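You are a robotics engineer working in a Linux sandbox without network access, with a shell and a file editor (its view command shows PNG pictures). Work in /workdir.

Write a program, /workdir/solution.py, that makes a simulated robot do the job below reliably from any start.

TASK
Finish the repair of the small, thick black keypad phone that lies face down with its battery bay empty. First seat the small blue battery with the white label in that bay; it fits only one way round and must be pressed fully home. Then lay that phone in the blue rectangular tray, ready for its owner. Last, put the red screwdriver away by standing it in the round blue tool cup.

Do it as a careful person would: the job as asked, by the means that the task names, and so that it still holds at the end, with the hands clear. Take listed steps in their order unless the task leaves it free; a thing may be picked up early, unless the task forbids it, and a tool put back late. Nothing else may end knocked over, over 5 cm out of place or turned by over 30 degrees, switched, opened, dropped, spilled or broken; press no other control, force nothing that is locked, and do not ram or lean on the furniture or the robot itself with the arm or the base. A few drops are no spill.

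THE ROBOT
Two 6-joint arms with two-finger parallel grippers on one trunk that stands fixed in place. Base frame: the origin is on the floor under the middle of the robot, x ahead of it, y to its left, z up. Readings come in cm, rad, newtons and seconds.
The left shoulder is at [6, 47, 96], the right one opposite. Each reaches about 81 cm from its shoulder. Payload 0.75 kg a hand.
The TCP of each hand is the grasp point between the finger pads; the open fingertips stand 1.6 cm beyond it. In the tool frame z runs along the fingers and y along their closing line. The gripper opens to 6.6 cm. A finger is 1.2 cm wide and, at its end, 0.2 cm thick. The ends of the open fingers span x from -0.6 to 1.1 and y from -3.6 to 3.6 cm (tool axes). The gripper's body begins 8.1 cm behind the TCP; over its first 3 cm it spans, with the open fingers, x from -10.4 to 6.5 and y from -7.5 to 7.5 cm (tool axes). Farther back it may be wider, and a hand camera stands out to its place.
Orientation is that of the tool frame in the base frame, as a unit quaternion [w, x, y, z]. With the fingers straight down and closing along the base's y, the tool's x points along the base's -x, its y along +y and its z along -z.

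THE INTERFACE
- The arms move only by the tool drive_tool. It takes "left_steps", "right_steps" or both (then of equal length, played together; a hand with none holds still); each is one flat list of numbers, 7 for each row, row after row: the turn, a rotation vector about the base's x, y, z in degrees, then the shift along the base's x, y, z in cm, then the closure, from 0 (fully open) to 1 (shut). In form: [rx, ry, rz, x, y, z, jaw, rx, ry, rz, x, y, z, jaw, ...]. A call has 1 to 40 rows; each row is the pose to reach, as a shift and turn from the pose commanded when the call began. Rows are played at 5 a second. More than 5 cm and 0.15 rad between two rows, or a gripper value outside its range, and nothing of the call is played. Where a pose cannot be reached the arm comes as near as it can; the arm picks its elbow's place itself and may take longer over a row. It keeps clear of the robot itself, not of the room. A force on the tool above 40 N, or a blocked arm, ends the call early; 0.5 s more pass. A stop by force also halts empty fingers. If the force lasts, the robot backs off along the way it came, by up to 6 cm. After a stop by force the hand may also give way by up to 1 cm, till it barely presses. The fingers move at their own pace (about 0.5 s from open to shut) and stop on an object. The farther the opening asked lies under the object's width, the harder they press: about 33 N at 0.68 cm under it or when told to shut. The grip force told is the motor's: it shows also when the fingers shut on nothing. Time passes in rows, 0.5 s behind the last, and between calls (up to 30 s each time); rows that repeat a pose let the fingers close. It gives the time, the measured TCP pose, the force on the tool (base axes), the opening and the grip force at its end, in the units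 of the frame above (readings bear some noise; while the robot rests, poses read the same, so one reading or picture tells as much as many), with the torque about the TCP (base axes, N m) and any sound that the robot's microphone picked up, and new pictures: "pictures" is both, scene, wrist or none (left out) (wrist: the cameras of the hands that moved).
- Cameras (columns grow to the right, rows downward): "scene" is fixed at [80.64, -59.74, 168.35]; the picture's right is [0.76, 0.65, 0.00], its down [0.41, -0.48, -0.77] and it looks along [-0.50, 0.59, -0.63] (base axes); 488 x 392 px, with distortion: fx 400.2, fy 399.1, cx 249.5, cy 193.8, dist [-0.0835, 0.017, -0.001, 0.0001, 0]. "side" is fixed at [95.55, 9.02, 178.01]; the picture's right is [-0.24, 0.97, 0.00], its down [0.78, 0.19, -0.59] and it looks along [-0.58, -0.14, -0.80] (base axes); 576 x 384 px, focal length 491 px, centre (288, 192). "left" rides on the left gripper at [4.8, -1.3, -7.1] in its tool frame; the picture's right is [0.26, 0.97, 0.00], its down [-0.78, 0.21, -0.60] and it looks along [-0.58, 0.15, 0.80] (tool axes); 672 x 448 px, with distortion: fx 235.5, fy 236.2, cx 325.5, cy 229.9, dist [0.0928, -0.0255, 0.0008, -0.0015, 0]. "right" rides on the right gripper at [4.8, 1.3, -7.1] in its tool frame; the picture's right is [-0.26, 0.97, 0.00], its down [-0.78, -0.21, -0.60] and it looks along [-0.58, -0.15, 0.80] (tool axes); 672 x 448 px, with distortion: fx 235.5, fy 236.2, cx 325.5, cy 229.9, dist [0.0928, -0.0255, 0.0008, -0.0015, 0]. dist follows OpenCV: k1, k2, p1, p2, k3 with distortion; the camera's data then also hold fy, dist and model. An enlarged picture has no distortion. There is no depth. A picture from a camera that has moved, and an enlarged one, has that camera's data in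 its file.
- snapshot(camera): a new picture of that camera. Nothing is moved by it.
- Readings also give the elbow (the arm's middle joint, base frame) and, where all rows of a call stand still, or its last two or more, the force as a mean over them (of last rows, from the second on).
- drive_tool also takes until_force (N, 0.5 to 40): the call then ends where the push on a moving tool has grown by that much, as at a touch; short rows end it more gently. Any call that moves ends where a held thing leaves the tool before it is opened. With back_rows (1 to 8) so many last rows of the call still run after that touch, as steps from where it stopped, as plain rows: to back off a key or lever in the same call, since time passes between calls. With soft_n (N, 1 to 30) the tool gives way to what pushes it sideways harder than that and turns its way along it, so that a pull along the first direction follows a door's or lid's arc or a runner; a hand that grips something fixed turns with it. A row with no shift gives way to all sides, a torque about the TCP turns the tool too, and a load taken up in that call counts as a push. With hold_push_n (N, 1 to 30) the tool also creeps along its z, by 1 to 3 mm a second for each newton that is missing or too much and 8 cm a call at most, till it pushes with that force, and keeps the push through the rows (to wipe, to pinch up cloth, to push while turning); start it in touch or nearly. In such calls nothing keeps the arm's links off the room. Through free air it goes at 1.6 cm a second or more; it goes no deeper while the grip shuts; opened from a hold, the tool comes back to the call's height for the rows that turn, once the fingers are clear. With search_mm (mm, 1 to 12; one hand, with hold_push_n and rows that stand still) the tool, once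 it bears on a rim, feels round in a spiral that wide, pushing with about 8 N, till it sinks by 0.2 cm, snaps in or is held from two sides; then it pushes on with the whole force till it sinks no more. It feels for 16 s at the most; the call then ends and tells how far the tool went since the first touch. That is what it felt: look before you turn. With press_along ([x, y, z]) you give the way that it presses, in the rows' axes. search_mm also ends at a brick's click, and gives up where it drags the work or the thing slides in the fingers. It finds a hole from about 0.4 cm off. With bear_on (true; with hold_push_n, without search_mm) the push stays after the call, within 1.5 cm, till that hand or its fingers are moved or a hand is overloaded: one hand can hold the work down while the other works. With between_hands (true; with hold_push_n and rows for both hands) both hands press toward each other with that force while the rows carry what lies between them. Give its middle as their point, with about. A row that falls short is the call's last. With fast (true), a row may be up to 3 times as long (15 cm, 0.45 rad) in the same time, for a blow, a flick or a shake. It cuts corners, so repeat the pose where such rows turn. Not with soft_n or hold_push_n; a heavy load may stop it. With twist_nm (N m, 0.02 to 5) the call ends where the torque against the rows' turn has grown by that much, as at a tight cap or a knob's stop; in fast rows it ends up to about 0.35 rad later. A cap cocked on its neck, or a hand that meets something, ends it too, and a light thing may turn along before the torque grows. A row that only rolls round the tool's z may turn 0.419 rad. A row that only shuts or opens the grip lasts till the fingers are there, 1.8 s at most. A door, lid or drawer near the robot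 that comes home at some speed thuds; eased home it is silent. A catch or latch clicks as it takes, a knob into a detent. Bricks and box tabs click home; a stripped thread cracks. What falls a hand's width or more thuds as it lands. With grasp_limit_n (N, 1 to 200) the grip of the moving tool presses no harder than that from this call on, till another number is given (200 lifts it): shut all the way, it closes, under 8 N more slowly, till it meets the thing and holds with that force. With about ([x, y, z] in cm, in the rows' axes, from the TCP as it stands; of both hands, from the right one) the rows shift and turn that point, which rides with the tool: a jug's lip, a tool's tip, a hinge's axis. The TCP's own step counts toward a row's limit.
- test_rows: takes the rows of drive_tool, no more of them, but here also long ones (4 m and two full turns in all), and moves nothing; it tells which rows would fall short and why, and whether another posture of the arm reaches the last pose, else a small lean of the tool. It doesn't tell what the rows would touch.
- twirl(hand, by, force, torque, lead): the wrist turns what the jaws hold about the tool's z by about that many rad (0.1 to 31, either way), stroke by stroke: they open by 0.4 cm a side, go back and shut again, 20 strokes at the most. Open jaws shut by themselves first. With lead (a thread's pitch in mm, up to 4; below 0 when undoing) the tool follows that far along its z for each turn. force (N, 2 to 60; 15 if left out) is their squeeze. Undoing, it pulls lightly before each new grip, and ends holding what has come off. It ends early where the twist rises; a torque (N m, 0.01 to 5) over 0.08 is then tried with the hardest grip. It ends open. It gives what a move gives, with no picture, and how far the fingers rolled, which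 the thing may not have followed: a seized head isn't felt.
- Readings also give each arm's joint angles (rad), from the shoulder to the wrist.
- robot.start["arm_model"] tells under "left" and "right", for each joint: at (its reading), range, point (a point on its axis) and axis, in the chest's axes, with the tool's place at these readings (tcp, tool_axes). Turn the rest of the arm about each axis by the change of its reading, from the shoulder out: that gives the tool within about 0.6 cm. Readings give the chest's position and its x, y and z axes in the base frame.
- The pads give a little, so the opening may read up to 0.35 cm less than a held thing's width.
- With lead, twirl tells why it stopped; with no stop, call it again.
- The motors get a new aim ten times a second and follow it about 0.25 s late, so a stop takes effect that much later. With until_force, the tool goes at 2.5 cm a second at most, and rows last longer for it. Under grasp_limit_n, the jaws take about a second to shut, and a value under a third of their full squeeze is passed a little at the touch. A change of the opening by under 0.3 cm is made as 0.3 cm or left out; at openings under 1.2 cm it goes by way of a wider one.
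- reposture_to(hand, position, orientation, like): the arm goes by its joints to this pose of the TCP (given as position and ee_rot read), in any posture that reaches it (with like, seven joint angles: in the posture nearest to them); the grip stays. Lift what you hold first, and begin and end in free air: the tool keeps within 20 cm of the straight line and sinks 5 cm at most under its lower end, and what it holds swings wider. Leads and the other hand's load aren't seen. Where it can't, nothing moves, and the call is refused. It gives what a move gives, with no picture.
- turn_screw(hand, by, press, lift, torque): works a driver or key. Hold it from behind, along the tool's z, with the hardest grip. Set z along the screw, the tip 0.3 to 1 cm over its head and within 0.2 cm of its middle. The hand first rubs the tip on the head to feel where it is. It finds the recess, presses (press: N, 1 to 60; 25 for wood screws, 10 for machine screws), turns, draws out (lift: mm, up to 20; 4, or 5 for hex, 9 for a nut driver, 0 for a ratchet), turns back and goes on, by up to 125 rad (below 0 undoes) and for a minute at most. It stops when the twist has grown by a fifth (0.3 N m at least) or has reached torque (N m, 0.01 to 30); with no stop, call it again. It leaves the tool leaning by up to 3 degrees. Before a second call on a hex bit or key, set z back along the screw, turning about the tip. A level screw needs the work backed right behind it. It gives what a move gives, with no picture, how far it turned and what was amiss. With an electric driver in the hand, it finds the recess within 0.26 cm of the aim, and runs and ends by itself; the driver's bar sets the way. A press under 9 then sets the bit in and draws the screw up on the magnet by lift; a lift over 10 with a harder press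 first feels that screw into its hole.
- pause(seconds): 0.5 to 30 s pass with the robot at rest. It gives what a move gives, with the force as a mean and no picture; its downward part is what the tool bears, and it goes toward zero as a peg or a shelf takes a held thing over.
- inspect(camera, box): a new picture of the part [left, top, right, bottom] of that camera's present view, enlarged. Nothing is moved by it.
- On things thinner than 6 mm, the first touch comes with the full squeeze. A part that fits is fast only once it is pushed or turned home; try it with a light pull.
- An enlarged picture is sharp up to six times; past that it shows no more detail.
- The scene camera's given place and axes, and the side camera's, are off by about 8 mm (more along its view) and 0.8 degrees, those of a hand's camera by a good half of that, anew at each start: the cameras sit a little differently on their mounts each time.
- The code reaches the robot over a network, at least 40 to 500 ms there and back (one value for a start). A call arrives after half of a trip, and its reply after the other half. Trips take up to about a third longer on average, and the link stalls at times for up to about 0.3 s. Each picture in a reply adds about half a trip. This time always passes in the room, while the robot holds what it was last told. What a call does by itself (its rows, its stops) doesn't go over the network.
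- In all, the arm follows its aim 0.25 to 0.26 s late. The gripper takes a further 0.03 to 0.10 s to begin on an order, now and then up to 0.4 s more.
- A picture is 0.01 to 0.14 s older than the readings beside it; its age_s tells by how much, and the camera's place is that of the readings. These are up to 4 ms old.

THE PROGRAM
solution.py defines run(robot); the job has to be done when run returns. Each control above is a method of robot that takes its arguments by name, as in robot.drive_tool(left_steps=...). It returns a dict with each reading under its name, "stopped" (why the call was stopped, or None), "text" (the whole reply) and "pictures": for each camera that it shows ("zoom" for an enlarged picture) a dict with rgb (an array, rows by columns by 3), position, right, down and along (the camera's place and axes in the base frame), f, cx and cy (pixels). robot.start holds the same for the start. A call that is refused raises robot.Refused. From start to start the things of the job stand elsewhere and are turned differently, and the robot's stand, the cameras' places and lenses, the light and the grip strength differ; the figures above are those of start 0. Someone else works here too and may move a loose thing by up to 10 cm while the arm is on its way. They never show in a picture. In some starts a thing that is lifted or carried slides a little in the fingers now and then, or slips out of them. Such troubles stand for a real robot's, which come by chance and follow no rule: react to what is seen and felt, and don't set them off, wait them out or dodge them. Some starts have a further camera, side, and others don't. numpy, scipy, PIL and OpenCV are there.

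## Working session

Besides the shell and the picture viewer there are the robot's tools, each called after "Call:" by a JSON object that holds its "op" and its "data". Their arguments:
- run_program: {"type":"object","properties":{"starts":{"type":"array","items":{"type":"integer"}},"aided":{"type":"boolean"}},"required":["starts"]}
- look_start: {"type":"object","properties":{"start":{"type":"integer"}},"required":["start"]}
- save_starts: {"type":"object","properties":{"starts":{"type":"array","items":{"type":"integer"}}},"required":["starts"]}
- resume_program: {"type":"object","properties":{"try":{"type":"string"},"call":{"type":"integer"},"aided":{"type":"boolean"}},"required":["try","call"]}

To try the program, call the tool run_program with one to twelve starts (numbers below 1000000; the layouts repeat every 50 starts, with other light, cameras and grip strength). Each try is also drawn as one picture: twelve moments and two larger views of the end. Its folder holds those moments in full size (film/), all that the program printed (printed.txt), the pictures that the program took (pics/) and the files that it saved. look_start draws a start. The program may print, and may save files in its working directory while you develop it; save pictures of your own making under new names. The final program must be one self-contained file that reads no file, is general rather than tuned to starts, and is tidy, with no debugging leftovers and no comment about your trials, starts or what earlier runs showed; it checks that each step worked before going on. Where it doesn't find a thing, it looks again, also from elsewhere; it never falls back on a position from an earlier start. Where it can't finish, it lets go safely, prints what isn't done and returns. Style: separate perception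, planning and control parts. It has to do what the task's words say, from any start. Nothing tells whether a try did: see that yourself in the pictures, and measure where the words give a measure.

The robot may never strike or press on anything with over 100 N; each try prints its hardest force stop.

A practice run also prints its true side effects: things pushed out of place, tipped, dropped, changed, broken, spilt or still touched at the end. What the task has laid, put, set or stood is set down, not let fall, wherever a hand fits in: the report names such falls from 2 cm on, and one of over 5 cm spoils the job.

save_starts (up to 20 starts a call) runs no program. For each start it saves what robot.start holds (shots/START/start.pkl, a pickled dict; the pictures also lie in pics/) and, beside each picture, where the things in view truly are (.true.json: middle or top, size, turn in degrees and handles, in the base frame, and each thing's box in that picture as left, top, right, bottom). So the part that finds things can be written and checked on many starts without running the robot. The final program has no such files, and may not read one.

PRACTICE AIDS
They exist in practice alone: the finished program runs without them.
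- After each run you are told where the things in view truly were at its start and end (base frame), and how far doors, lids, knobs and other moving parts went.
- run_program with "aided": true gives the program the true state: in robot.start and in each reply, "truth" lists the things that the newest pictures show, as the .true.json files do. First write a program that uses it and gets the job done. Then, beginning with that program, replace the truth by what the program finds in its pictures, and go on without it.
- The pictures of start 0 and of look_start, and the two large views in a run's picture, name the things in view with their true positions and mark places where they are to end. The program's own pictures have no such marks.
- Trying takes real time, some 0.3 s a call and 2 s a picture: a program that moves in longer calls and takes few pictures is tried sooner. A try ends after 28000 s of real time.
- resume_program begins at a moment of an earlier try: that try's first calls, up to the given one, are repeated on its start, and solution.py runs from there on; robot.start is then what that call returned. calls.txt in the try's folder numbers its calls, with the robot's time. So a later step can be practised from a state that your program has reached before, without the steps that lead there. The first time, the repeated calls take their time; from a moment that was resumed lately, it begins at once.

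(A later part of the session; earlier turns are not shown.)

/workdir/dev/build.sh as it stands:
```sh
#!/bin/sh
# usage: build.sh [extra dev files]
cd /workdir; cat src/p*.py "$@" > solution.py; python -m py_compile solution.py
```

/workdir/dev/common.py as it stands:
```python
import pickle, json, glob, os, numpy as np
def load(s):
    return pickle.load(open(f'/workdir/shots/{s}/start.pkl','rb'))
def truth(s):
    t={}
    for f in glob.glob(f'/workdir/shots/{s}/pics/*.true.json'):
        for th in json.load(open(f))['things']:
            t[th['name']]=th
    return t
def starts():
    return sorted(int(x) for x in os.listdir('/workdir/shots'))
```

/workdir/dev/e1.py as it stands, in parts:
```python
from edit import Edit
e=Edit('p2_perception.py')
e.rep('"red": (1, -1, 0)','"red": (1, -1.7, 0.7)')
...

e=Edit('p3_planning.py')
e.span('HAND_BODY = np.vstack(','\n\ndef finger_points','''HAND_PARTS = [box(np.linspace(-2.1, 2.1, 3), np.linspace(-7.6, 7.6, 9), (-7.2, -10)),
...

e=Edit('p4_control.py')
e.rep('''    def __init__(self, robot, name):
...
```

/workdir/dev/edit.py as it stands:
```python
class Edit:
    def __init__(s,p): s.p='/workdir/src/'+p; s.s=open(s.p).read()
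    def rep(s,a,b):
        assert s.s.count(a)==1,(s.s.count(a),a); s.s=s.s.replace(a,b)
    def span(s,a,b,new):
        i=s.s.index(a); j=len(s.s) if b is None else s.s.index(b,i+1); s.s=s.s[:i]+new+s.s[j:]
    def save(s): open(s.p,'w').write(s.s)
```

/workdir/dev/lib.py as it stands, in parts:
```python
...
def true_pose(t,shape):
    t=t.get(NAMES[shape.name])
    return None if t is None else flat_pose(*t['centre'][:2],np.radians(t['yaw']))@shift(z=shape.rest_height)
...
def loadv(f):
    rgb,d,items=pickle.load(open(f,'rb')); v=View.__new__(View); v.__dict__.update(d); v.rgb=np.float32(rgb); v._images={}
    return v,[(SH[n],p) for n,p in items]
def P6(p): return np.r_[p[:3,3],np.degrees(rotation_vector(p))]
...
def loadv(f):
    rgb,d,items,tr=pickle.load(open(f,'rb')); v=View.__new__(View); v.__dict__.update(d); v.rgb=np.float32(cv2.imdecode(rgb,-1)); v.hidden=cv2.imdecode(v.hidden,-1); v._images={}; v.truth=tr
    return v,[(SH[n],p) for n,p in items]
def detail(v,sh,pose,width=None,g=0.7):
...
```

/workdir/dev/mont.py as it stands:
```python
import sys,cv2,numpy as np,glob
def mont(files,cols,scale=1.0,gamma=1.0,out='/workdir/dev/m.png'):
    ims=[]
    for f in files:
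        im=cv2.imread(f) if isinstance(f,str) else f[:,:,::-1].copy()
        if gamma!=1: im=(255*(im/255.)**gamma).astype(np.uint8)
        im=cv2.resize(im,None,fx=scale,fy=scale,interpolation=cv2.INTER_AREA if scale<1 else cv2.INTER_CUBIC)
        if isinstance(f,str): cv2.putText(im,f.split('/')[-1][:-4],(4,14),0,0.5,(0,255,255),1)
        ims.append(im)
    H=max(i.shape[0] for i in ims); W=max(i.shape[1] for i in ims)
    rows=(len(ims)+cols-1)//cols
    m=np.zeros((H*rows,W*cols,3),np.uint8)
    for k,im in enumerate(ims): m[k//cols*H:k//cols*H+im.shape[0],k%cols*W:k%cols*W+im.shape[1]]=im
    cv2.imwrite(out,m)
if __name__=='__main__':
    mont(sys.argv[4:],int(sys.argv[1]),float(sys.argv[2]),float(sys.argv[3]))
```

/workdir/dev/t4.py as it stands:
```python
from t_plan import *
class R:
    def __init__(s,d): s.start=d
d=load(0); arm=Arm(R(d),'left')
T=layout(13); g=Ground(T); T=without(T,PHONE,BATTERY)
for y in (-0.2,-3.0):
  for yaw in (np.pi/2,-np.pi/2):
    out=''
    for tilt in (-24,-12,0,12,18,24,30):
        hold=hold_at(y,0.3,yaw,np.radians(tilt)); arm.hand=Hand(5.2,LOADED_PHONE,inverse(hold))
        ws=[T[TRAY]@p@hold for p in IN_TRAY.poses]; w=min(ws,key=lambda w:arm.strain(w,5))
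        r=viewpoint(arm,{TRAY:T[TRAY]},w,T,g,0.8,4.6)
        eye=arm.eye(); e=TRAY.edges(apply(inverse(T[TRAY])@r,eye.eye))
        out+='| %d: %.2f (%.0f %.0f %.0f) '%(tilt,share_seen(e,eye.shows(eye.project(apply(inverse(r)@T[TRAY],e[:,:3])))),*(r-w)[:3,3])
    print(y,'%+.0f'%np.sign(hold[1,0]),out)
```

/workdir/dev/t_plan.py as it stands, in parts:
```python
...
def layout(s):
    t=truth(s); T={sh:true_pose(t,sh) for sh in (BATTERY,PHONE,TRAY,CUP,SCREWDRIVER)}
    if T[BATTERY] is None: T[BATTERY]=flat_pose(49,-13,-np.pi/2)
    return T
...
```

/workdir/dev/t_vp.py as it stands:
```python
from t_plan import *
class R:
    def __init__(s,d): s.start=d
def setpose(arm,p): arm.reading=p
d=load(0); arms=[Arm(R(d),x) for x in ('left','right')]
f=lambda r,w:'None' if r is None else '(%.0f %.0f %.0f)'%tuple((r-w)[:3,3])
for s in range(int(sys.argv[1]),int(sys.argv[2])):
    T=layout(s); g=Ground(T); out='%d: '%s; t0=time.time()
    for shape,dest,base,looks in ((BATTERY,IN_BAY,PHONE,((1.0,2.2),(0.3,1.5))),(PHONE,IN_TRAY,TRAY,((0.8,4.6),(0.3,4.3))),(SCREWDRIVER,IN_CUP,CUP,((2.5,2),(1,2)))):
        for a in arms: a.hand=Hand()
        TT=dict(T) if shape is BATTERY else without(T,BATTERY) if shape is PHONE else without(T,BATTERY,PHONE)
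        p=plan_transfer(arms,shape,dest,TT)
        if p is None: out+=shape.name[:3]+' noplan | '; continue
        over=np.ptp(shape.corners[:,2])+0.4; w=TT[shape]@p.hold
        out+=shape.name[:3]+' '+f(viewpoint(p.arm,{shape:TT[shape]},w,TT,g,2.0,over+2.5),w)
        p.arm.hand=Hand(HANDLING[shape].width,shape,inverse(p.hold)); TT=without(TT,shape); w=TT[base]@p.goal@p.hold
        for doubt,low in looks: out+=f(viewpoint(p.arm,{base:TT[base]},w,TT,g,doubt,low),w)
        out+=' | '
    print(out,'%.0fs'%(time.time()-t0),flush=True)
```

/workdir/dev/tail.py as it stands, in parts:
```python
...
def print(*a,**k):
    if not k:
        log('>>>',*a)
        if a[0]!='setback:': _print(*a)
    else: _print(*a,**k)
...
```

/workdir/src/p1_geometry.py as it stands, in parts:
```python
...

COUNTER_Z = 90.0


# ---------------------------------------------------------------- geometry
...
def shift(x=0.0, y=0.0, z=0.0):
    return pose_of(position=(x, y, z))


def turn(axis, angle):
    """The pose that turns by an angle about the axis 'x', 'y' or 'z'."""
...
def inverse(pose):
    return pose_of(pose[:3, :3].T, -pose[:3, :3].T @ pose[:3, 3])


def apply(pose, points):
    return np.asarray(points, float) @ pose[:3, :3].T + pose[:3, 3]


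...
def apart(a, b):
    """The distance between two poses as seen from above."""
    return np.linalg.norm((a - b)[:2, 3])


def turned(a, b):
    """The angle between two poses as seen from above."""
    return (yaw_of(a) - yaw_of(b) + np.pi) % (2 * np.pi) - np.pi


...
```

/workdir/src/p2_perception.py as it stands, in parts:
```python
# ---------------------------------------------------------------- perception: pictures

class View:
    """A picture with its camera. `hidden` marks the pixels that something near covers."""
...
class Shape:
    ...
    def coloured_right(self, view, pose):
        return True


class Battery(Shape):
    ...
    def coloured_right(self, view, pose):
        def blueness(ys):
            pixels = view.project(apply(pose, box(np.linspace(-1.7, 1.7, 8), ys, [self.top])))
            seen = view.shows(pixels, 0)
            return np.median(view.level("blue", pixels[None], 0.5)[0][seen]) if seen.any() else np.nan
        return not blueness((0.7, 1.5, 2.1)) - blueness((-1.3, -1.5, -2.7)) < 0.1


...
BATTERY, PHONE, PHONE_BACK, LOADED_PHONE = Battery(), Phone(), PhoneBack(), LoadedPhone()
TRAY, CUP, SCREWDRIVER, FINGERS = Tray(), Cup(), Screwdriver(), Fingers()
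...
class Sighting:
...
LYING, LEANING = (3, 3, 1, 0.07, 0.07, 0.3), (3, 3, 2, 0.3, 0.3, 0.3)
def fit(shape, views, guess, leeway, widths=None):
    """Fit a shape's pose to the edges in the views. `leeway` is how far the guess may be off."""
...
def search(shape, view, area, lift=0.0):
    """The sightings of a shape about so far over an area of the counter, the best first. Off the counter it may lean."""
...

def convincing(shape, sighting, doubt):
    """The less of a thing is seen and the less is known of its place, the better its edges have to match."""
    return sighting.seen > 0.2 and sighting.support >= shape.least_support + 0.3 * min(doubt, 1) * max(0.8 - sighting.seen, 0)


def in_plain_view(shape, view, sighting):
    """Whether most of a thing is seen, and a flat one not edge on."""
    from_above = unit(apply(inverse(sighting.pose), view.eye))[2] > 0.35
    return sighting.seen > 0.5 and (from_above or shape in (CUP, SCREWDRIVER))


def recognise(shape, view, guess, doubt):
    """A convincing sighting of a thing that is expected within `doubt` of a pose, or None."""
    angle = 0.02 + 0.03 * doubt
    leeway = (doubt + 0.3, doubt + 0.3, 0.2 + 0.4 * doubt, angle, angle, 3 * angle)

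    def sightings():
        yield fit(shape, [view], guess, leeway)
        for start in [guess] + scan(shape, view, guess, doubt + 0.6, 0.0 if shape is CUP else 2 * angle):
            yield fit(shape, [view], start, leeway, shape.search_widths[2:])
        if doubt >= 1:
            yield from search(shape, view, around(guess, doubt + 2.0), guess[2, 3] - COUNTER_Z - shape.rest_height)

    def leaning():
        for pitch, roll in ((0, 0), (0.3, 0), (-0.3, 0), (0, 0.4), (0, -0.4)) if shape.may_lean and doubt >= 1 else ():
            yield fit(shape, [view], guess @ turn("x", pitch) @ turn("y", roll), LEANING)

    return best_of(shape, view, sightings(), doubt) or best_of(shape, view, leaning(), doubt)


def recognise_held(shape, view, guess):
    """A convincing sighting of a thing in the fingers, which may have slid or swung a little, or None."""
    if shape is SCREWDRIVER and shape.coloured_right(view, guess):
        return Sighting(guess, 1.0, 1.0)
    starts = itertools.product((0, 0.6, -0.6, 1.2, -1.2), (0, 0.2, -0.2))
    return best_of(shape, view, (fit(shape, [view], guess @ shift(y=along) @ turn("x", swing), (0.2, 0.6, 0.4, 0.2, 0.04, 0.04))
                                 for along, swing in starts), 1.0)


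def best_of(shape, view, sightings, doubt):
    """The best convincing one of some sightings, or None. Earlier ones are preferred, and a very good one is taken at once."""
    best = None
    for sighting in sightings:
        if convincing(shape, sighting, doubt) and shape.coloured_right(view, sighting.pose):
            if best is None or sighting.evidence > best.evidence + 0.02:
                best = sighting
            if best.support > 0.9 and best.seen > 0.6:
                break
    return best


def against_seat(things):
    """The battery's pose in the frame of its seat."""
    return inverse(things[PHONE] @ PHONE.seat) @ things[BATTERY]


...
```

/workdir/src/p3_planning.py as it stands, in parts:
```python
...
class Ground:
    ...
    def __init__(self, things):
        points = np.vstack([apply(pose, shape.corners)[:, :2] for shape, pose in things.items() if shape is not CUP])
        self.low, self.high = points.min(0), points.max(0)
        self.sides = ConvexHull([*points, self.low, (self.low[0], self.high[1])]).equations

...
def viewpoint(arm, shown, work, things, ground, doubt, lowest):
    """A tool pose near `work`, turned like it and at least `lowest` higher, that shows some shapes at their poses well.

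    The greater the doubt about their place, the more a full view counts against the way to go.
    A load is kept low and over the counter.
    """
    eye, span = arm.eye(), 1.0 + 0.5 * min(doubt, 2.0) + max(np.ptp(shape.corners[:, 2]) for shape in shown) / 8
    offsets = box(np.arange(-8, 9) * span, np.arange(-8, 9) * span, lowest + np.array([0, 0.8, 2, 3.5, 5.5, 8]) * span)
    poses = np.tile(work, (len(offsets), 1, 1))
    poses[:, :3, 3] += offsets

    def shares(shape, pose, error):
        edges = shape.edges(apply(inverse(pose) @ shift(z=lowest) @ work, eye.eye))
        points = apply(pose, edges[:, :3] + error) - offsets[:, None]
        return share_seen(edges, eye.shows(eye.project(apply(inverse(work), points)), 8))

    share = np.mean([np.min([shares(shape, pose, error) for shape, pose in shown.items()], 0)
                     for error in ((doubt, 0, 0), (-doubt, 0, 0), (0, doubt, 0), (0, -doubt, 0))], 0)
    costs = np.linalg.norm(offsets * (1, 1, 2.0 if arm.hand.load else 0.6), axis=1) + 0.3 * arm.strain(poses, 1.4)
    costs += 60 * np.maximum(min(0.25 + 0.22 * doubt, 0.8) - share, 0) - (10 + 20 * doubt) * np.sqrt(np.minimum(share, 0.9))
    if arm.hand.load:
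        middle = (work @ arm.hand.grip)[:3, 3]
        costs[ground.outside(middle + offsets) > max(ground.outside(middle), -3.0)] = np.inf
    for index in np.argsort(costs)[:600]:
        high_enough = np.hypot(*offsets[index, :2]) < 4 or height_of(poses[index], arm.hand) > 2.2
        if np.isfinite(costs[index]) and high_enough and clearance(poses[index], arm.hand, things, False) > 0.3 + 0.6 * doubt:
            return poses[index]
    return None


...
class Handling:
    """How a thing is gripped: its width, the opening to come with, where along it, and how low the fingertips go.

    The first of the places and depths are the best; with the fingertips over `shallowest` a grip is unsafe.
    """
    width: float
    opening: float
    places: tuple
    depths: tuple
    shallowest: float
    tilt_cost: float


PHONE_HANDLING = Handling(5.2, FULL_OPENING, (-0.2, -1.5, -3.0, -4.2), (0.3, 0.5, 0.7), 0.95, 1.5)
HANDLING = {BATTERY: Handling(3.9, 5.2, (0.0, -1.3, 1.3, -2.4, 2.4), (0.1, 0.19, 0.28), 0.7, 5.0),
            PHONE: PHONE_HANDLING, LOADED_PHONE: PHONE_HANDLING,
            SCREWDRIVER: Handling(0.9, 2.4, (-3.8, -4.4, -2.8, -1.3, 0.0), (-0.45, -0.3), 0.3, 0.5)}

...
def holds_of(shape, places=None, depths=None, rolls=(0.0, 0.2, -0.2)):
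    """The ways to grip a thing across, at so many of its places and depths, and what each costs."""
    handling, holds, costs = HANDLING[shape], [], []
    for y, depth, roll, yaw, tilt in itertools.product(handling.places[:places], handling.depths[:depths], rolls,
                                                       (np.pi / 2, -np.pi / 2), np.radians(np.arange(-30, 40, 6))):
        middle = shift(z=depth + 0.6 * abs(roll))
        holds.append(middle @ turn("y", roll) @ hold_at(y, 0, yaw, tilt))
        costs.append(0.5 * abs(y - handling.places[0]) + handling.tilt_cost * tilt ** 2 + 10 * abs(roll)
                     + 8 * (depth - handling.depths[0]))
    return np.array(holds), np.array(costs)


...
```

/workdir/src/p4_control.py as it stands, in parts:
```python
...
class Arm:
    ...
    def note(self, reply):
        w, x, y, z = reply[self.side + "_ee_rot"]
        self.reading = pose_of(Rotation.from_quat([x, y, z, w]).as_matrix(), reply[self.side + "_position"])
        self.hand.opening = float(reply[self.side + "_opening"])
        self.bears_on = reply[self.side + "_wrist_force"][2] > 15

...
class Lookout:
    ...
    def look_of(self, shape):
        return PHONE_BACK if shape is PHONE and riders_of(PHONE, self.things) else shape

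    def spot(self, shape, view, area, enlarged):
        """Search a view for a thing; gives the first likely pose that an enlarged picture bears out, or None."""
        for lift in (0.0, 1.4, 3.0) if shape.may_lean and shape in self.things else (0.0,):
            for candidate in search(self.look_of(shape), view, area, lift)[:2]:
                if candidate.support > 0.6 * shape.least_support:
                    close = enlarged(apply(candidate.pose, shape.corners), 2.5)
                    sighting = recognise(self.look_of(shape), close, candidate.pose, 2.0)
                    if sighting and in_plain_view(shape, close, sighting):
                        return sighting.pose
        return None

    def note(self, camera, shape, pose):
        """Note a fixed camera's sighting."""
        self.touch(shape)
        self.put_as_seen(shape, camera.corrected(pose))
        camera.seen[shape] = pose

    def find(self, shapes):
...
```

```bash
cd /workdir/dev; cat > t1.py <<'E'
from lib import *
ims=[]
for run,ns in (('017_start9',((53,4),(55,4.5),(57,5))),('017_start13',((81,.5),)),('017_start6',((38,1.6),(58,.5))),('017_start4',((45,2),(48,2)))):
  for n,d in ns:
    v,it=loadv(glob.glob('/workdir/runs/%s/v%03d_*.pkl'%(run,n))[0]); sh,g=it[1]
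    s=recognise(sh,v,g,d); s2=fit(sh,[v],it[0][1],LYING)
    print(n,s and (s.support,s.seen,P6(inverse(g)@s.pose)),'| from old',s2.support,s2.seen,sh.coloured_right(v,s2.pose))
    ims.append(detail(v,sh,(s or s2).pose))
mont(ims,4,0.45)
E
python t1.py; grep -h "v081\|v080" ../runs/017_start13/log.txt | cut -c1-150; grep -h "v038\|v058" ../runs/017_start6/log.txt | cut -c1-150
cat > t5.py <<'E'
from lib import *
from common import *
from multiprocessing import Pool
def image(self, channel, blur):
    blur = round(2 * blur) / 2
    if (channel, blur) not in self._images:
        weights = {"light": (0.4, 0.45, 0.15), "red": W, "blue": (-1, 0, 1)}[channel]
        plain = self.rgb @ np.float32(weights)
        self._images[channel, blur] = cv2.GaussianBlur(plain, (0, 0), blur) if blur else plain
    return self._images[channel, blur]
View.image=image
def one(s):
    d=load(s); t=truth(s); out=[]; P=true_pose(t,SCREWDRIVER)
    for cam in ('scene','side'):
        r=search(SCREWDRIVER,View(d['pictures'][cam]),(22,72,-42,42))
        ok=[apart(x.pose,P)<3.5 and abs(turned(x.pose,P))<.3 for x in r]
        out.append(ok.index(True) if True in ok else 9)
    return out
cv2.setNumThreads(1)
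for W in ((1,-1,0),(1,-1.7,.7),(1,-1.3,.3)):
    with Pool(2) as p: O=np.array(p.map(one,starts()[:30]))
    print(W,np.bincount(O[:,0],minlength=10),np.bincount(O[:,1],minlength=10))
E
python t5.py
```

```text
53 (0.9375, np.float64(0.6511208285205853), array([ 1.9 ,  0.07,  4.1 , -5.28, -4.12,  0.62])) | from old 0.1323529411764706 1.0 False
55 None | from old 0.35294117647058826 1.0 False
57 None | from old 0.23529411764705882 1.0 False
81 None | from old 1.0 0.21812348491457834 False
38 None | from old 0.8 0.249947932937059 True
58 None | from old 1.0 0.18257418583505536 False
45 None | from old 1.0 0.1767766952966369 True
48 None | from old 0.8 0.09682458365518543 False
253  363.8 v080_held sup 0.72 seen 0.45 delta [-0.01 -0.66 -0.03  5.39 -0.06  0.79]
256  370.7 v081_Cup doubt 0.5 sup 0.94 seen 0.22 delta [ 1.06 -0.07 -0.13 -0.07  0.59  0.01] TRUE err (-0.2 -2.1 88.8) foot 90.0
116  180.1 v038_Tray doubt 1.6 sup 0.91 seen 0.24 delta [0.15 0.73 0.15 0.88 0.27 0.28] TRUE err (-0.4 0.4 1.0) foot 90.0
167  253.4 v058_Cup_FAIL doubt 0.5
(1, -1, 0) [17 12  0  0  0  0  0  0  0  1] [24  5  0  0  0  0  0  0  0  1]
(1, -1.7, 0.7) [19 10  0  0  0  0  0  0  0  1] [24  5  0  0  0  0  0  0  0  1]
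(1, -1.3, 0.3) [18 11  0  0  0  0  0  0  0  1] [23  6  0  0  0  0  0  0  0  1]
```

View /workdir/dev/m.png

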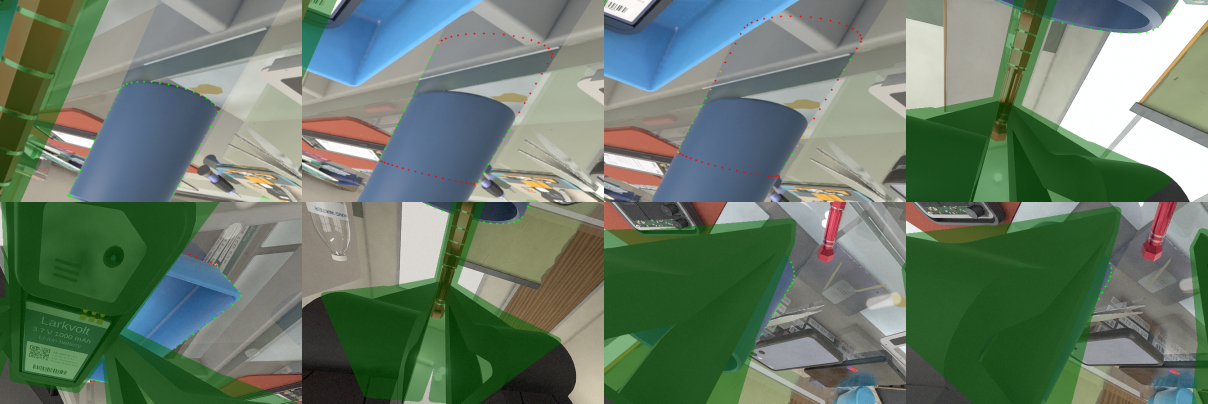

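```bash
cd /workdir/dev; cat > e2.py <<'E'
from edit import Edit
e=Edit('p3_planning.py')
e.rep("costs += 60 * np.maximum(min(0.25 + 0.22 * doubt, 0.8) - share, 0)","costs += 200 * np.maximum(min(0.27 + 0.2 * doubt, 0.8) - share, 0)")
e.save()
e=Edit('p4_control.py')
e.span('    def spot(self','    def note(self, camera','''    def spot(self, shape, view, area, enlarged):
        """Search a view for a thing; gives the likely pose that an enlarged picture bears out best, or None."""
        def confirmed(candidates):
            for candidate in candidates:
                if candidate.support > 0.6 * shape.least_support:
                    close = enlarged(apply(candidate.pose, shape.corners), 2.5)
                    sighting = recognise(self.look_of(shape), close, candidate.pose, 2.0)
                    if sighting and in_plain_view(shape, close, sighting):
                        yield sighting

        for lift in (0.0, 1.4, 3.0) if shape.may_lean and shape in self.things else (0.0,):
            sighting = best_of(confirmed(search(self.look_of(shape), view, area, lift)[:2]))
            if sighting:
                return sighting.pose
        return None

''')
e.save()
e=Edit('p2_perception.py')
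e.span('def convincing(','def in_plain_view','''def convincing(shape, view, sightings, doubt):
    """The sightings that convince. The less is seen and the less is known of the place, the better the edges have to match."""
    for sighting in sightings:
        needed = shape.least_support + 0.3 * min(doubt, 1) * max(0.8 - sighting.seen, 0)
        if sighting.seen > 0.2 and sighting.support >= needed and shape.coloured_right(view, sighting.pose):
            yield sighting


def best_of(sightings):
    """The best of some sightings, or None. Earlier ones are preferred, and a very good one is taken at once."""
    best = None
    for sighting in sightings:
        if best is None or sighting.evidence > best.evidence + 0.02:
            best = sighting
        if best.support > 0.9 and best.seen > 0.6:
            break
    return best


''')
e.span('def best_of(shape, view, sightings, doubt):','def against_seat','')
e.rep("return best_of(shape, view, sightings(), doubt) or best_of(shape, view, leaning(), doubt)","return best_of(convincing(shape, view, sightings(), doubt)) or best_of(convincing(shape, view, leaning(), doubt))")
e.span("    starts = itertools.product((0, 0.6","\n\ndef against_seat",'''    sightings = (fit(shape, [view], guess @ shift(y=along) @ turn("x", swing), (0.2, 0.6, 0.4, 0.2, 0.04, 0.04))
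                 for along, swing in itertools.product((0, 0.6, -0.6, 1.2, -1.2), (0, 0.2, -0.2)))
    return best_of(convincing(shape, view, sightings, 1.0))
''')
e.save()
E
python e2.py; ./build.sh dev/tail.py; python t4.py; python t_vp.py 0 12
```

```text
-0.2 -1 | -24: 0.48 (0 -4 5) | -12: 0.56 (2 -4 5) | 0: 0.52 (2 -6 5) | 12: 0.52 (2 -6 5) | 18: 0.48 (2 -7 5) | 24: 0.50 (2 -11 5) | 30: 0.24 (2 -2 5) 
-0.2 +1 | -24: 0.49 (0 4 5) | -12: 0.54 (-2 4 5) | 0: 0.54 (-2 4 5) | 12: 0.27 (-2 4 5) | 18: 0.23 (-2 4 5) | 24: 0.19 (-2 4 5) | 30: 0.22 (-2 2 5) 
-3.0 -1 | -24: 0.53 (0 2 5) | -12: 0.53 (0 0 5) | 0: 0.58 (0 0 5) | 12: 0.52 (0 0 5) | 18: 0.55 (0 -2 5) | 24: 0.43 (2 -2 5) | 30: 0.42 (2 -2 5) 
-3.0 +1 | -24: 0.52 (-2 2 5) | -12: 0.53 (-2 4 5) | 0: 0.53 (-2 4 5) | 12: 0.50 (-2 4 5) | 18: 0.25 (-2 4 5) | 24: 0.18 (0 -4 5) | 30: 0.16 (4 -4 5) 
0: bat (0 0 3)(0 -2 2)(-1 -1 2) | pho (0 0 4)(2 -4 5)(0 -3 4) | scr (0 0 4)(-12 0 2)(-10 0 2) |  1s
1: bat (0 0 3)(2 -2 2)(1 -1 2) | pho (-2 0 4)(4 -15 8)(3 -13 4) | scr (-2 0 4)(-21 -6 2)(-8 0 2) |  1s
2: bat (0 0 3)(-5 0 2)(-1 1 2) | pho noplan | scr (-2 0 4)(-9 -12 2)(-3 -8 2) |  1s
3: bat (0 0 3)(0 -7 2)(0 -1 2) | pho (0 2 4)(6 -9 8)(2 3 4) | scr (0 0 4)(-12 6 2)(-10 5 2) |  1s
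4: bat (0 0 3)(-2 -2 2)(-1 0 2) | pho noplan | scr (-2 0 4)(-15 -12 2)(-5 -8 2) |  1s
5: bat (0 0 3)(-2 -2 2)(-1 0 2) | pho (0 0 4)(-4 2 5)(-2 2 4) | scr (0 0 4)(-12 -9 2)(-5 -5 2) |  1s
6: bat (0 0 3)(-7 5 4)(-1 -5 2) | pho (0 2 4)(-2 4 5)(0 2 4) | scr (-2 0 6)(-15 -12 2)(-5 -5 2) |  1s
7: bat (0 0 3)(-5 5 2)(0 1 2) | pho (0 0 4)(2 -2 5)(2 -2 4) | scr (0 2 4)(-9 -9 2)(-8 -8 2) |  1s
8: bat (0 0 3)(-2 2 2)(0 1 2) | pho (0 0 4)(0 4 5)(0 3 4) | scr (0 0 4)(-15 0 2)(-8 0 2) |  1s
9: bat (0 0 3)(-3 -7 2)(-1 -1 2) | pho (0 2 4)(-2 2 5)(-2 2 4) | scr (0 2 4)(-21 24 2)(-8 5 2) |  1s
10: bat (0 0 3)(-5 5 2)(0 1 2) | pho (0 0 4)(0 -2 5)(0 -2 4) | scr (0 0 4)(-9 -6 2)(-10 -3 2) |  1s
11: bat (0 0 3)(-2 3 2)(0 1 2) | pho (0 0 4)(0 4 5)(2 3 4) | scr (-2 0 4)(-3 -9 2)(-5 -10 2) |  1s
```

```bash
cd /workdir/dev; cat > e2.py <<'E'
from edit import Edit
e=Edit('p3_planning.py')
e.rep("self.low, self.high = points.min(0), points.max(0)","self.low, self.high = np.minimum(points.min(0), (COUNTER_FRONT, np.inf)), points.max(0)")
e.save()
e=Edit('p1_geometry.py')
e.rep("COUNTER_Z = 90.0\n","COUNTER_Z = 90.0\nCOUNTER_FRONT = 29.0\n")
e.save()
E
python e2.py; ./build.sh dev/tail.py; python t4.py; cat > t6.py <<'E'
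from t_plan import *
for s in range(50):
    T=layout(s); print(s,'%.0f'%T[BATTERY][0,3],'%.1f'%min(apply(p,sh.corners)[:,0].min() for sh,p in T.items()),end=' | ')
E
python t6.py
```

```text
-0.2 -1 | -24: 0.48 (0 -4 5) | -12: 0.56 (2 -4 5) | 0: 0.52 (2 -6 5) | 12: 0.52 (2 -6 5) | 18: 0.48 (2 -7 5) | 24: 0.50 (2 -11 5) | 30: 0.36 (-9 -11 8) 
-0.2 +1 | -24: 0.49 (0 4 5) | -12: 0.54 (-2 4 5) | 0: 0.54 (-2 4 5) | 12: 0.32 (-11 4 5) | 18: 0.32 (-11 4 5) | 24: 0.30 (-11 4 5) | 30: 0.46 (-11 4 11) 
-3.0 -1 | -24: 0.53 (0 2 5) | -12: 0.53 (0 0 5) | 0: 0.58 (0 0 5) | 12: 0.52 (0 0 5) | 18: 0.55 (0 -2 5) | 24: 0.43 (2 -2 5) | 30: 0.42 (2 -2 5) 
-3.0 +1 | -24: 0.52 (-2 2 5) | -12: 0.53 (-2 4 5) | 0: 0.53 (-2 4 5) | 12: 0.26 (-11 -4 6) | 18: 0.24 (-11 -4 6) | 24: 0.21 (-11 -4 5) | 30: 0.20 (-11 -4 5) 
0 44 30.5 | 1 49 34.5 | 2 44 26.7 | 3 44 25.9 | 4 44 24.7 | 5 44 26.8 | 6 49 30.6 | 7 44 23.6 | 8 44 27.8 | 9 49 32.8 | 10 49 27.2 | 11 44 25.6 | 12 49 35.7 | 13 49 38.0 | 14 44 24.5 | 15 44 26.3 | 16 44 25.9 | 17 44 27.2 | 18 44 24.0 | 19 44 26.7 | 20 44 27.0 | 21 49 30.6 | 22 49 28.9 | 23 44 24.7 | 24 44 27.5 | 25 44 24.1 | 26 44 31.3 | 27 49 30.1 | 28 44 23.3 | 29 44 29.8 | 30 44 28.1 | 31 49 29.0 | 32 49 37.0 | 33 44 24.3 | 34 44 25.6 | 35 49 31.3 | 36 49 35.2 | 37 49 30.1 | 38 44 26.1 | 39 44 22.3 | 40 49 32.4 | 41 44 24.9 | 42 44 23.7 | 43 49 32.1 | 44 44 31.5 | 45 44 22.9 | 46 44 25.3 | 47 49 31.7 | 48 44 28.6 | 49 44 30.5 | 
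```

```bash
cd /workdir/dev; cat > e2.py <<'E'
from edit import Edit
e=Edit('p3_planning.py')
e.rep("    tilt_cost: float\n","    tilt_costs: tuple\n")
e.rep("with the fingertips over `shallowest` a grip is unsafe.\n","with the fingertips over `shallowest` a grip is unsafe.\n    The tilt costs are for raising and for lowering the camera's side, which lets a long load fill the picture.\n")
e.rep("0.95, 1.5)","0.95, (1.5, 11.0))")
e.rep("0.7, 5.0),","0.7, (5.0, 5.0)),")
e.rep("0.3, 0.5)}","0.3, (0.5, 0.5))}")
e.rep("handling.tilt_cost * tilt ** 2 + 10 * abs(roll)\n                     + 8","handling.tilt_costs[int(tilt > 0)] * tilt ** 2\n                     + 10 * abs(roll) + 8")
e.save()
E
python e2.py; ./build.sh dev/tail.py; (python t_plan.py 0 25 > /tmp/a.txt 2>&1 &  python t_plan.py 25 50 > /tmp/b.txt 2>&1; wait); cat /tmp/a.txt /tmp/b.txt | sed 's/direct/d/g; s/detour/dt/g' | cut -c1-175
```

```text
0: d 2.7 dt 2.9 bat[r 0.4 y0.0 t6] pho[l 2.3 y-0.2 t-12] | d 1.8 dt 2.2 scr[l 1.8 y-3.8 t-18] tool 65 7s
1: d 7.7 dt 5.4 [r 0.5 y-0.2 t0 to (32,-6,180)] bat[r 0.6 y0.0 t-6] pho[l 3.2 y-0.2 t-18] | d 4.0 dt 2.7 scr[r 4.0 y-3.8 t6] tool 82 7s
2: d 8.3 dt 2.8 [r 0.3 y-0.2 t0 to (31,-2,-120)] bat[r 0.3 y0.0 t0] pho[l 1.9 y-0.2 t-12] | d 5.1 dt 2.5 [l 0.8 y-3.8 t18 to (37,6,-60)] scr[l 1.6 y-3.8 t-18] tool 65 7s
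3: d 2.9 dt 2.8 bat[r 0.5 y0.0 t6] pho[l 2.4 y-0.2 t-12] | d 1.6 dt 1.9 scr[l 1.6 y-3.8 t-18] tool 65 7s
4: d 8.3 dt 2.6 [r 0.3 y-0.2 t0 to (27,-1,-30)] bat[r 0.3 y0.0 t0] pho[l 1.9 y-0.2 t-6] | d 8.1 dt inf scr[l 8.1 y-3.8 t12] tool 88 2s
5: d 4.2 dt 2.6 [r 0.3 y-0.2 t0 to (29,-1,-30)] bat[r 0.3 y0.0 t0] pho[l 1.9 y-0.2 t-12] | d 1.9 dt 2.3 scr[l 1.9 y-3.8 t-12] tool 71 7s
6: d 9.2 dt 5.5 [l 1.6 y-0.2 t-30 to (34,-4,60)] bat[r 0.6 y0.0 t-6] pho[l 2.7 y-0.2 t-18] | d 4.1 dt 3.3 scr[l 4.1 y-3.8 t6] tool 82 7s
7: d 4.3 dt 2.8 [r 0.3 y-0.2 t0 to (30,-3,-120)] bat[r 0.3 y0.0 t0] pho[l 2.0 y-0.2 t-12] | d 3.0 dt 5.2 scr[l 3.0 y-4.4 t-30] tool 53 5s
8: d 2.7 dt 2.7 bat[r 0.4 y0.0 t0] pho[l 2.3 y-0.2 t-12] | d 1.7 dt 2.3 scr[l 1.7 y-3.8 t-18] tool 65 6s
9: d 8.6 dt 3.3 [r 0.7 y-0.2 t-18 to (34,-1,0)] bat[r 0.4 y0.0 t6] pho[l 2.0 y-0.2 t-12] | d 6.4 dt 6.7 scr[l 6.4 y-4.4 t12] tool 88 5s
10: d 10.2 dt 3.2 [r 0.5 y-0.2 t0 to (30,-1,-15)] bat[r 0.3 y0.0 t0] pho[l 1.9 y-0.2 t-6] | d 1.8 dt 2.4 scr[l 1.8 y-3.8 t24] tool 59 7s
11: d 3.4 dt 3.2 bat[r 0.4 y0.0 t0] pho[l 3.0 y-0.2 t-18] | d 4.9 dt 2.3 [l 0.7 y-3.8 t18 to (38,7,-60)] scr[l 1.6 y-3.8 t-18] tool 65 7s
12: d 8.3 dt 3.4 [r 0.5 y-0.2 t0 to (32,-2,-15)] bat[r 0.3 y0.0 t0] pho[l 2.0 y-0.2 t-12] | d inf dt 3.8 [r 2.1 y-3.8 t36 to (42,-0,180)] scr[l 1.7 y-3.8 t18] tool 65 7s
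13: d inf dt 3.6 [r 0.7 y-0.2 t-18 to (34,-3,-120)] bat[r 0.4 y0.0 t0] pho[l 2.2 y-0.2 t-12] | d 3.2 dt 3.2 scr[l 3.2 y-4.4 t0] tool 83 7s
14: d 8.7 dt 3.1 [r 0.4 y-0.2 t-6 to (29,-3,60)] bat[r 0.4 y0.0 t0] pho[l 2.0 y-0.2 t-12] | d 1.8 dt 2.4 scr[l 1.8 y-3.8 t18] tool 65 7s
15: d 2.7 dt 2.5 bat[r 0.4 y0.0 t0] pho[l 2.4 y-0.2 t12] | d inf dt 2.7 [l 0.8 y-3.8 t-24 to (41,9,135)] scr[l 1.8 y-3.8 t-18] tool 65 7s
16: d 8.4 dt 2.8 [r 0.4 y-0.2 t0 to (31,-3,-120)] bat[r 0.3 y0.0 t0] pho[l 2.0 y-0.2 t-12] | d 2.4 dt 2.7 scr[l 2.4 y-3.8 t18] tool 65 7s
17: d inf dt 4.4 [l 1.6 y-0.2 t-30 to (32,-3,60)] bat[r 0.4 y0.0 t0] pho[l 2.1 y-0.2 t-12] | d 3.3 dt 2.2 scr[l 3.3 y-3.8 t6] tool 82 7s
18: d 5.4 dt 3.3 [r 0.7 y-0.2 t-18 to (31,-1,-105)] bat[r 0.3 y0.0 t0] pho[l 1.9 y-0.2 t-12] | d 1.9 dt 2.2 scr[l 1.9 y-3.8 t18] tool 65 7s
19: d 5.4 dt 2.7 [r 0.3 y-0.2 t0 to (29,-1,-15)] bat[r 0.3 y0.0 t0] pho[l 1.8 y-0.2 t-6] | d 2.3 dt 2.8 scr[l 2.3 y-3.8 t18] tool 65 7s
20: d 4.4 dt 4.0 bat[r 0.4 y0.0 t0] pho[l 4.0 y-0.2 t-18] | d 1.6 dt 1.9 scr[l 1.6 y-3.8 t24] tool 59 8s
21: d 7.9 dt 3.3 [r 0.4 y-0.2 t0 to (34,-3,-120)] bat[r 0.4 y0.0 t0] pho[l 2.2 y-0.2 t-12] | d 4.7 dt 4.1 scr[l 4.7 y-4.4 t-12] tool 78 7s
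22: d 9.3 dt 3.9 [r 0.9 y-0.2 t6 to (34,-2,60)] bat[r 0.5 y0.0 t0] pho[l 2.0 y-0.2 t-12] | d inf dt 3.9 [l 1.2 y-3.8 t30 to (36,4,-60)] scr[l 2.3 y-4.4 t-12] tool 78 7s
23: d 3.1 dt 2.9 bat[r 1.0 y0.0 t18] pho[l 2.1 y-0.2 t-12] | d 1.6 dt 2.1 scr[l 1.6 y-3.8 t-24] tool 59 5s
24: d 6.8 dt 4.7 [r 0.5 y-0.2 t-6 to (32,-7,-120)] bat[r 0.4 y0.0 t0] pho[l 3.6 y-0.2 t-18] | d 3.1 dt 2.0 scr[l 3.1 y-3.8 t6] tool 82 7s
25: d 8.5 dt 3.1 [r 0.4 y-0.2 t0 to (29,-5,-120)] bat[r 0.4 y0.0 t0] pho[l 2.1 y-0.2 t-12] | d 2.5 dt 3.9 scr[l 2.5 y-4.4 t36] tool 54 6s
26: d 8.3 dt 3.8 [r 0.6 y-0.2 t0 to (34,-3,-120)] bat[r 0.5 y0.0 t0] pho[l 2.4 y-0.2 t-12] | d 1.7 dt 2.0 scr[l 1.7 y-3.8 t-18] tool 65 7s
27: d inf dt 3.7 [l 0.9 y-0.2 t-6 to (32,2,-30)] bat[r 0.6 y0.0 t12] pho[l 1.8 y-0.2 t0] | d 2.6 dt 2.2 scr[l 2.6 y-4.4 t0] tool 76 6s
28: d 2.4 dt 2.7 bat[r 0.3 y0.0 t0] pho[l 2.1 y-0.2 t-12] | d 2.1 dt 2.0 scr[l 2.1 y-4.4 t-6] tool 77 7s
29: d inf dt 2.9 [l 0.4 y-0.2 t-12 to (34,4,-60)] bat[r 0.6 y0.0 t-12] pho[l 1.8 y-0.2 t0] | d 2.1 dt 2.5 scr[l 2.1 y-3.8 t-12] tool 71 7s
30: d 8.3 dt 2.8 [r 0.3 y-0.2 t0 to (31,-1,-30)] bat[r 0.3 y0.0 t0] pho[l 1.9 y-0.2 t-12] | d 3.8 dt 4.4 scr[l 3.8 y-3.8 t30] tool 60 7s
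31: d inf dt 3.1 [l 0.7 y-0.2 t-12 to (32,-1,-15)] bat[r 0.3 y0.0 t0] pho[l 1.9 y-0.2 t-12] | d 6.0 dt 6.2 scr[l 6.0 y-2.8 t-24] tool 66 6s
32: d 8.6 dt 3.4 [r 0.8 y-0.2 t12 to (32,-1,-15)] bat[r 0.3 y0.0 t0] pho[l 1.8 y-0.2 t-12] | d 2.2 dt 2.6 scr[l 2.2 y-3.8 t-18] tool 65 7s
33: d 8.3 dt 3.4 [r 0.5 y-0.2 t0 to (29,-4,-120)] bat[r 0.4 y0.0 t0] pho[l 2.2 y-0.2 t-12] | d 7.5 dt 5.0 [l 0.9 y-3.8 t30 to (37,-0,30)] scr[r 4.0 y-4.4 t-18] tool 86 7s
34: d 8.9 dt 3.5 [r 1.1 y-0.2 t-24 to (30,2,-60)] bat[r 0.3 y0.0 t-6] pho[l 1.8 y-0.2 t0] | d 2.0 dt 2.3 scr[l 2.0 y-4.4 t-6] tool 77 7s
35: d 8.3 dt 3.0 [r 0.4 y-0.2 t0 to (32,-2,-15)] bat[r 0.3 y0.0 t0] pho[l 1.9 y-0.2 t-12] | d inf dt 2.5 [r 0.6 y-3.8 t24 to (42,-0,-90)] scr[l 1.7 y-3.8 t-24] tool 59 7s
36: d 12.0 dt 7.2 [r 2.3 y-0.2 t-24 to (34,-7,60)] bat[r 0.5 y0.0 t0] pho[l 4.0 y-0.2 t-24] | d 3.4 dt 2.5 scr[l 3.4 y-3.8 t6] tool 82 7s
37: d 5.1 dt 2.9 [r 0.3 y-0.2 t0 to (34,-3,-120)] bat[r 0.4 y0.0 t0] pho[l 2.1 y-0.2 t-12] | d inf dt 5.1 [l 2.6 y-2.8 t36 to (42,11,-45)] scr[l 2.1 y-4.4 t-12] tool 78 7s
38: d 3.7 dt 2.9 bat[r 1.7 y0.0 t12] pho[l 2.0 y-0.2 t-12] | d inf dt 2.4 [l 0.6 y-3.8 t24 to (41,10,-60)] scr[l 1.6 y-3.8 t-24] tool 59 7s
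39: d 5.7 dt 3.8 [r 0.9 y-0.2 t-18 to (27,-5,60)] bat[r 0.4 y0.0 t0] pho[l 2.1 y-0.2 t-12] | d 1.7 dt 2.1 scr[l 1.7 y-3.8 t-18] tool 65 7s
40: d inf dt 4.5 [l 1.8 y-0.2 t-30 to (32,-1,-30)] bat[r 0.3 y0.0 t0] pho[l 1.9 y-0.2 t-12] | d 5.7 dt 5.5 scr[l 5.7 y-4.4 t0] tool 83 7s
41: d 5.8 dt 2.9 [r 0.3 y-0.2 t0 to (29,-3,-120)] bat[r 0.3 y0.0 t0] pho[l 1.9 y-0.2 t-12] | d 3.1 dt 2.2 scr[l 3.1 y-4.4 t6] tool 82 7s
42: d 9.9 dt 3.9 [r 0.4 y-0.2 t0 to (28,-7,-120)] bat[r 0.4 y0.0 t0] pho[l 2.9 y-0.2 t-18] | d inf dt 3.3 [l 1.3 y-3.8 t30 to (34,-5,45)] scr[r 1.6 y-3.8 t-18] tool 65 7s
43: d 6.3 dt 3.6 [r 0.5 y-0.2 t0 to (32,-3,0)] bat[r 0.4 y0.0 t0] pho[l 2.4 y-0.2 t-12] | d 2.3 dt 2.5 scr[l 2.3 y-4.4 t-12] tool 78 7s
44: d 5.1 dt 3.2 [l 0.7 y-0.2 t-18 to (32,-1,-15)] bat[r 0.3 y0.0 t0] pho[l 1.9 y-0.2 t-12] | d 2.5 dt 2.2 scr[l 2.5 y-4.4 t0] tool 76 6s
45: d 5.9 dt 2.7 [r 0.3 y-0.2 t0 to (27,-4,-120)] bat[r 0.3 y0.0 t0] pho[l 1.9 y-0.2 t-12] | d 3.9 dt 4.8 scr[r 3.9 y-4.4 t36] tool 68 5s
46: d 6.2 dt 2.6 [l 0.4 y-0.2 t0 to (30,2,-60)] bat[r 0.3 y0.0 t-6] pho[l 1.8 y-0.2 t0] | d 1.7 dt 1.9 scr[l 1.7 y-3.8 t-18] tool 65 7s
47: d inf dt 8.5 [r 5.3 y-0.2 t30 to (34,-2,-120)] bat[r 0.6 y0.0 t-6] pho[l 2.1 y-0.2 t-12] | d 3.3 dt 2.5 scr[l 3.3 y-3.8 t0] tool 76 6s
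48: d 8.6 dt 3.0 [r 0.5 y-0.2 t0 to (31,-1,-15)] bat[r 0.3 y0.0 t0] pho[l 1.9 y-0.2 t-12] | d 1.8 dt 2.6 scr[l 1.8 y-3.8 t-24] tool 59 6s
49: d 9.0 dt 6.5 [r 0.5 y-0.2 t0 to (32,-11,180)] bat[r 0.4 y0.0 t-6] pho[l 4.8 y-1.5 t-24] | d 1.7 dt 1.9 scr[r 1.7 y-3.8 t-18] tool 65 7s
```

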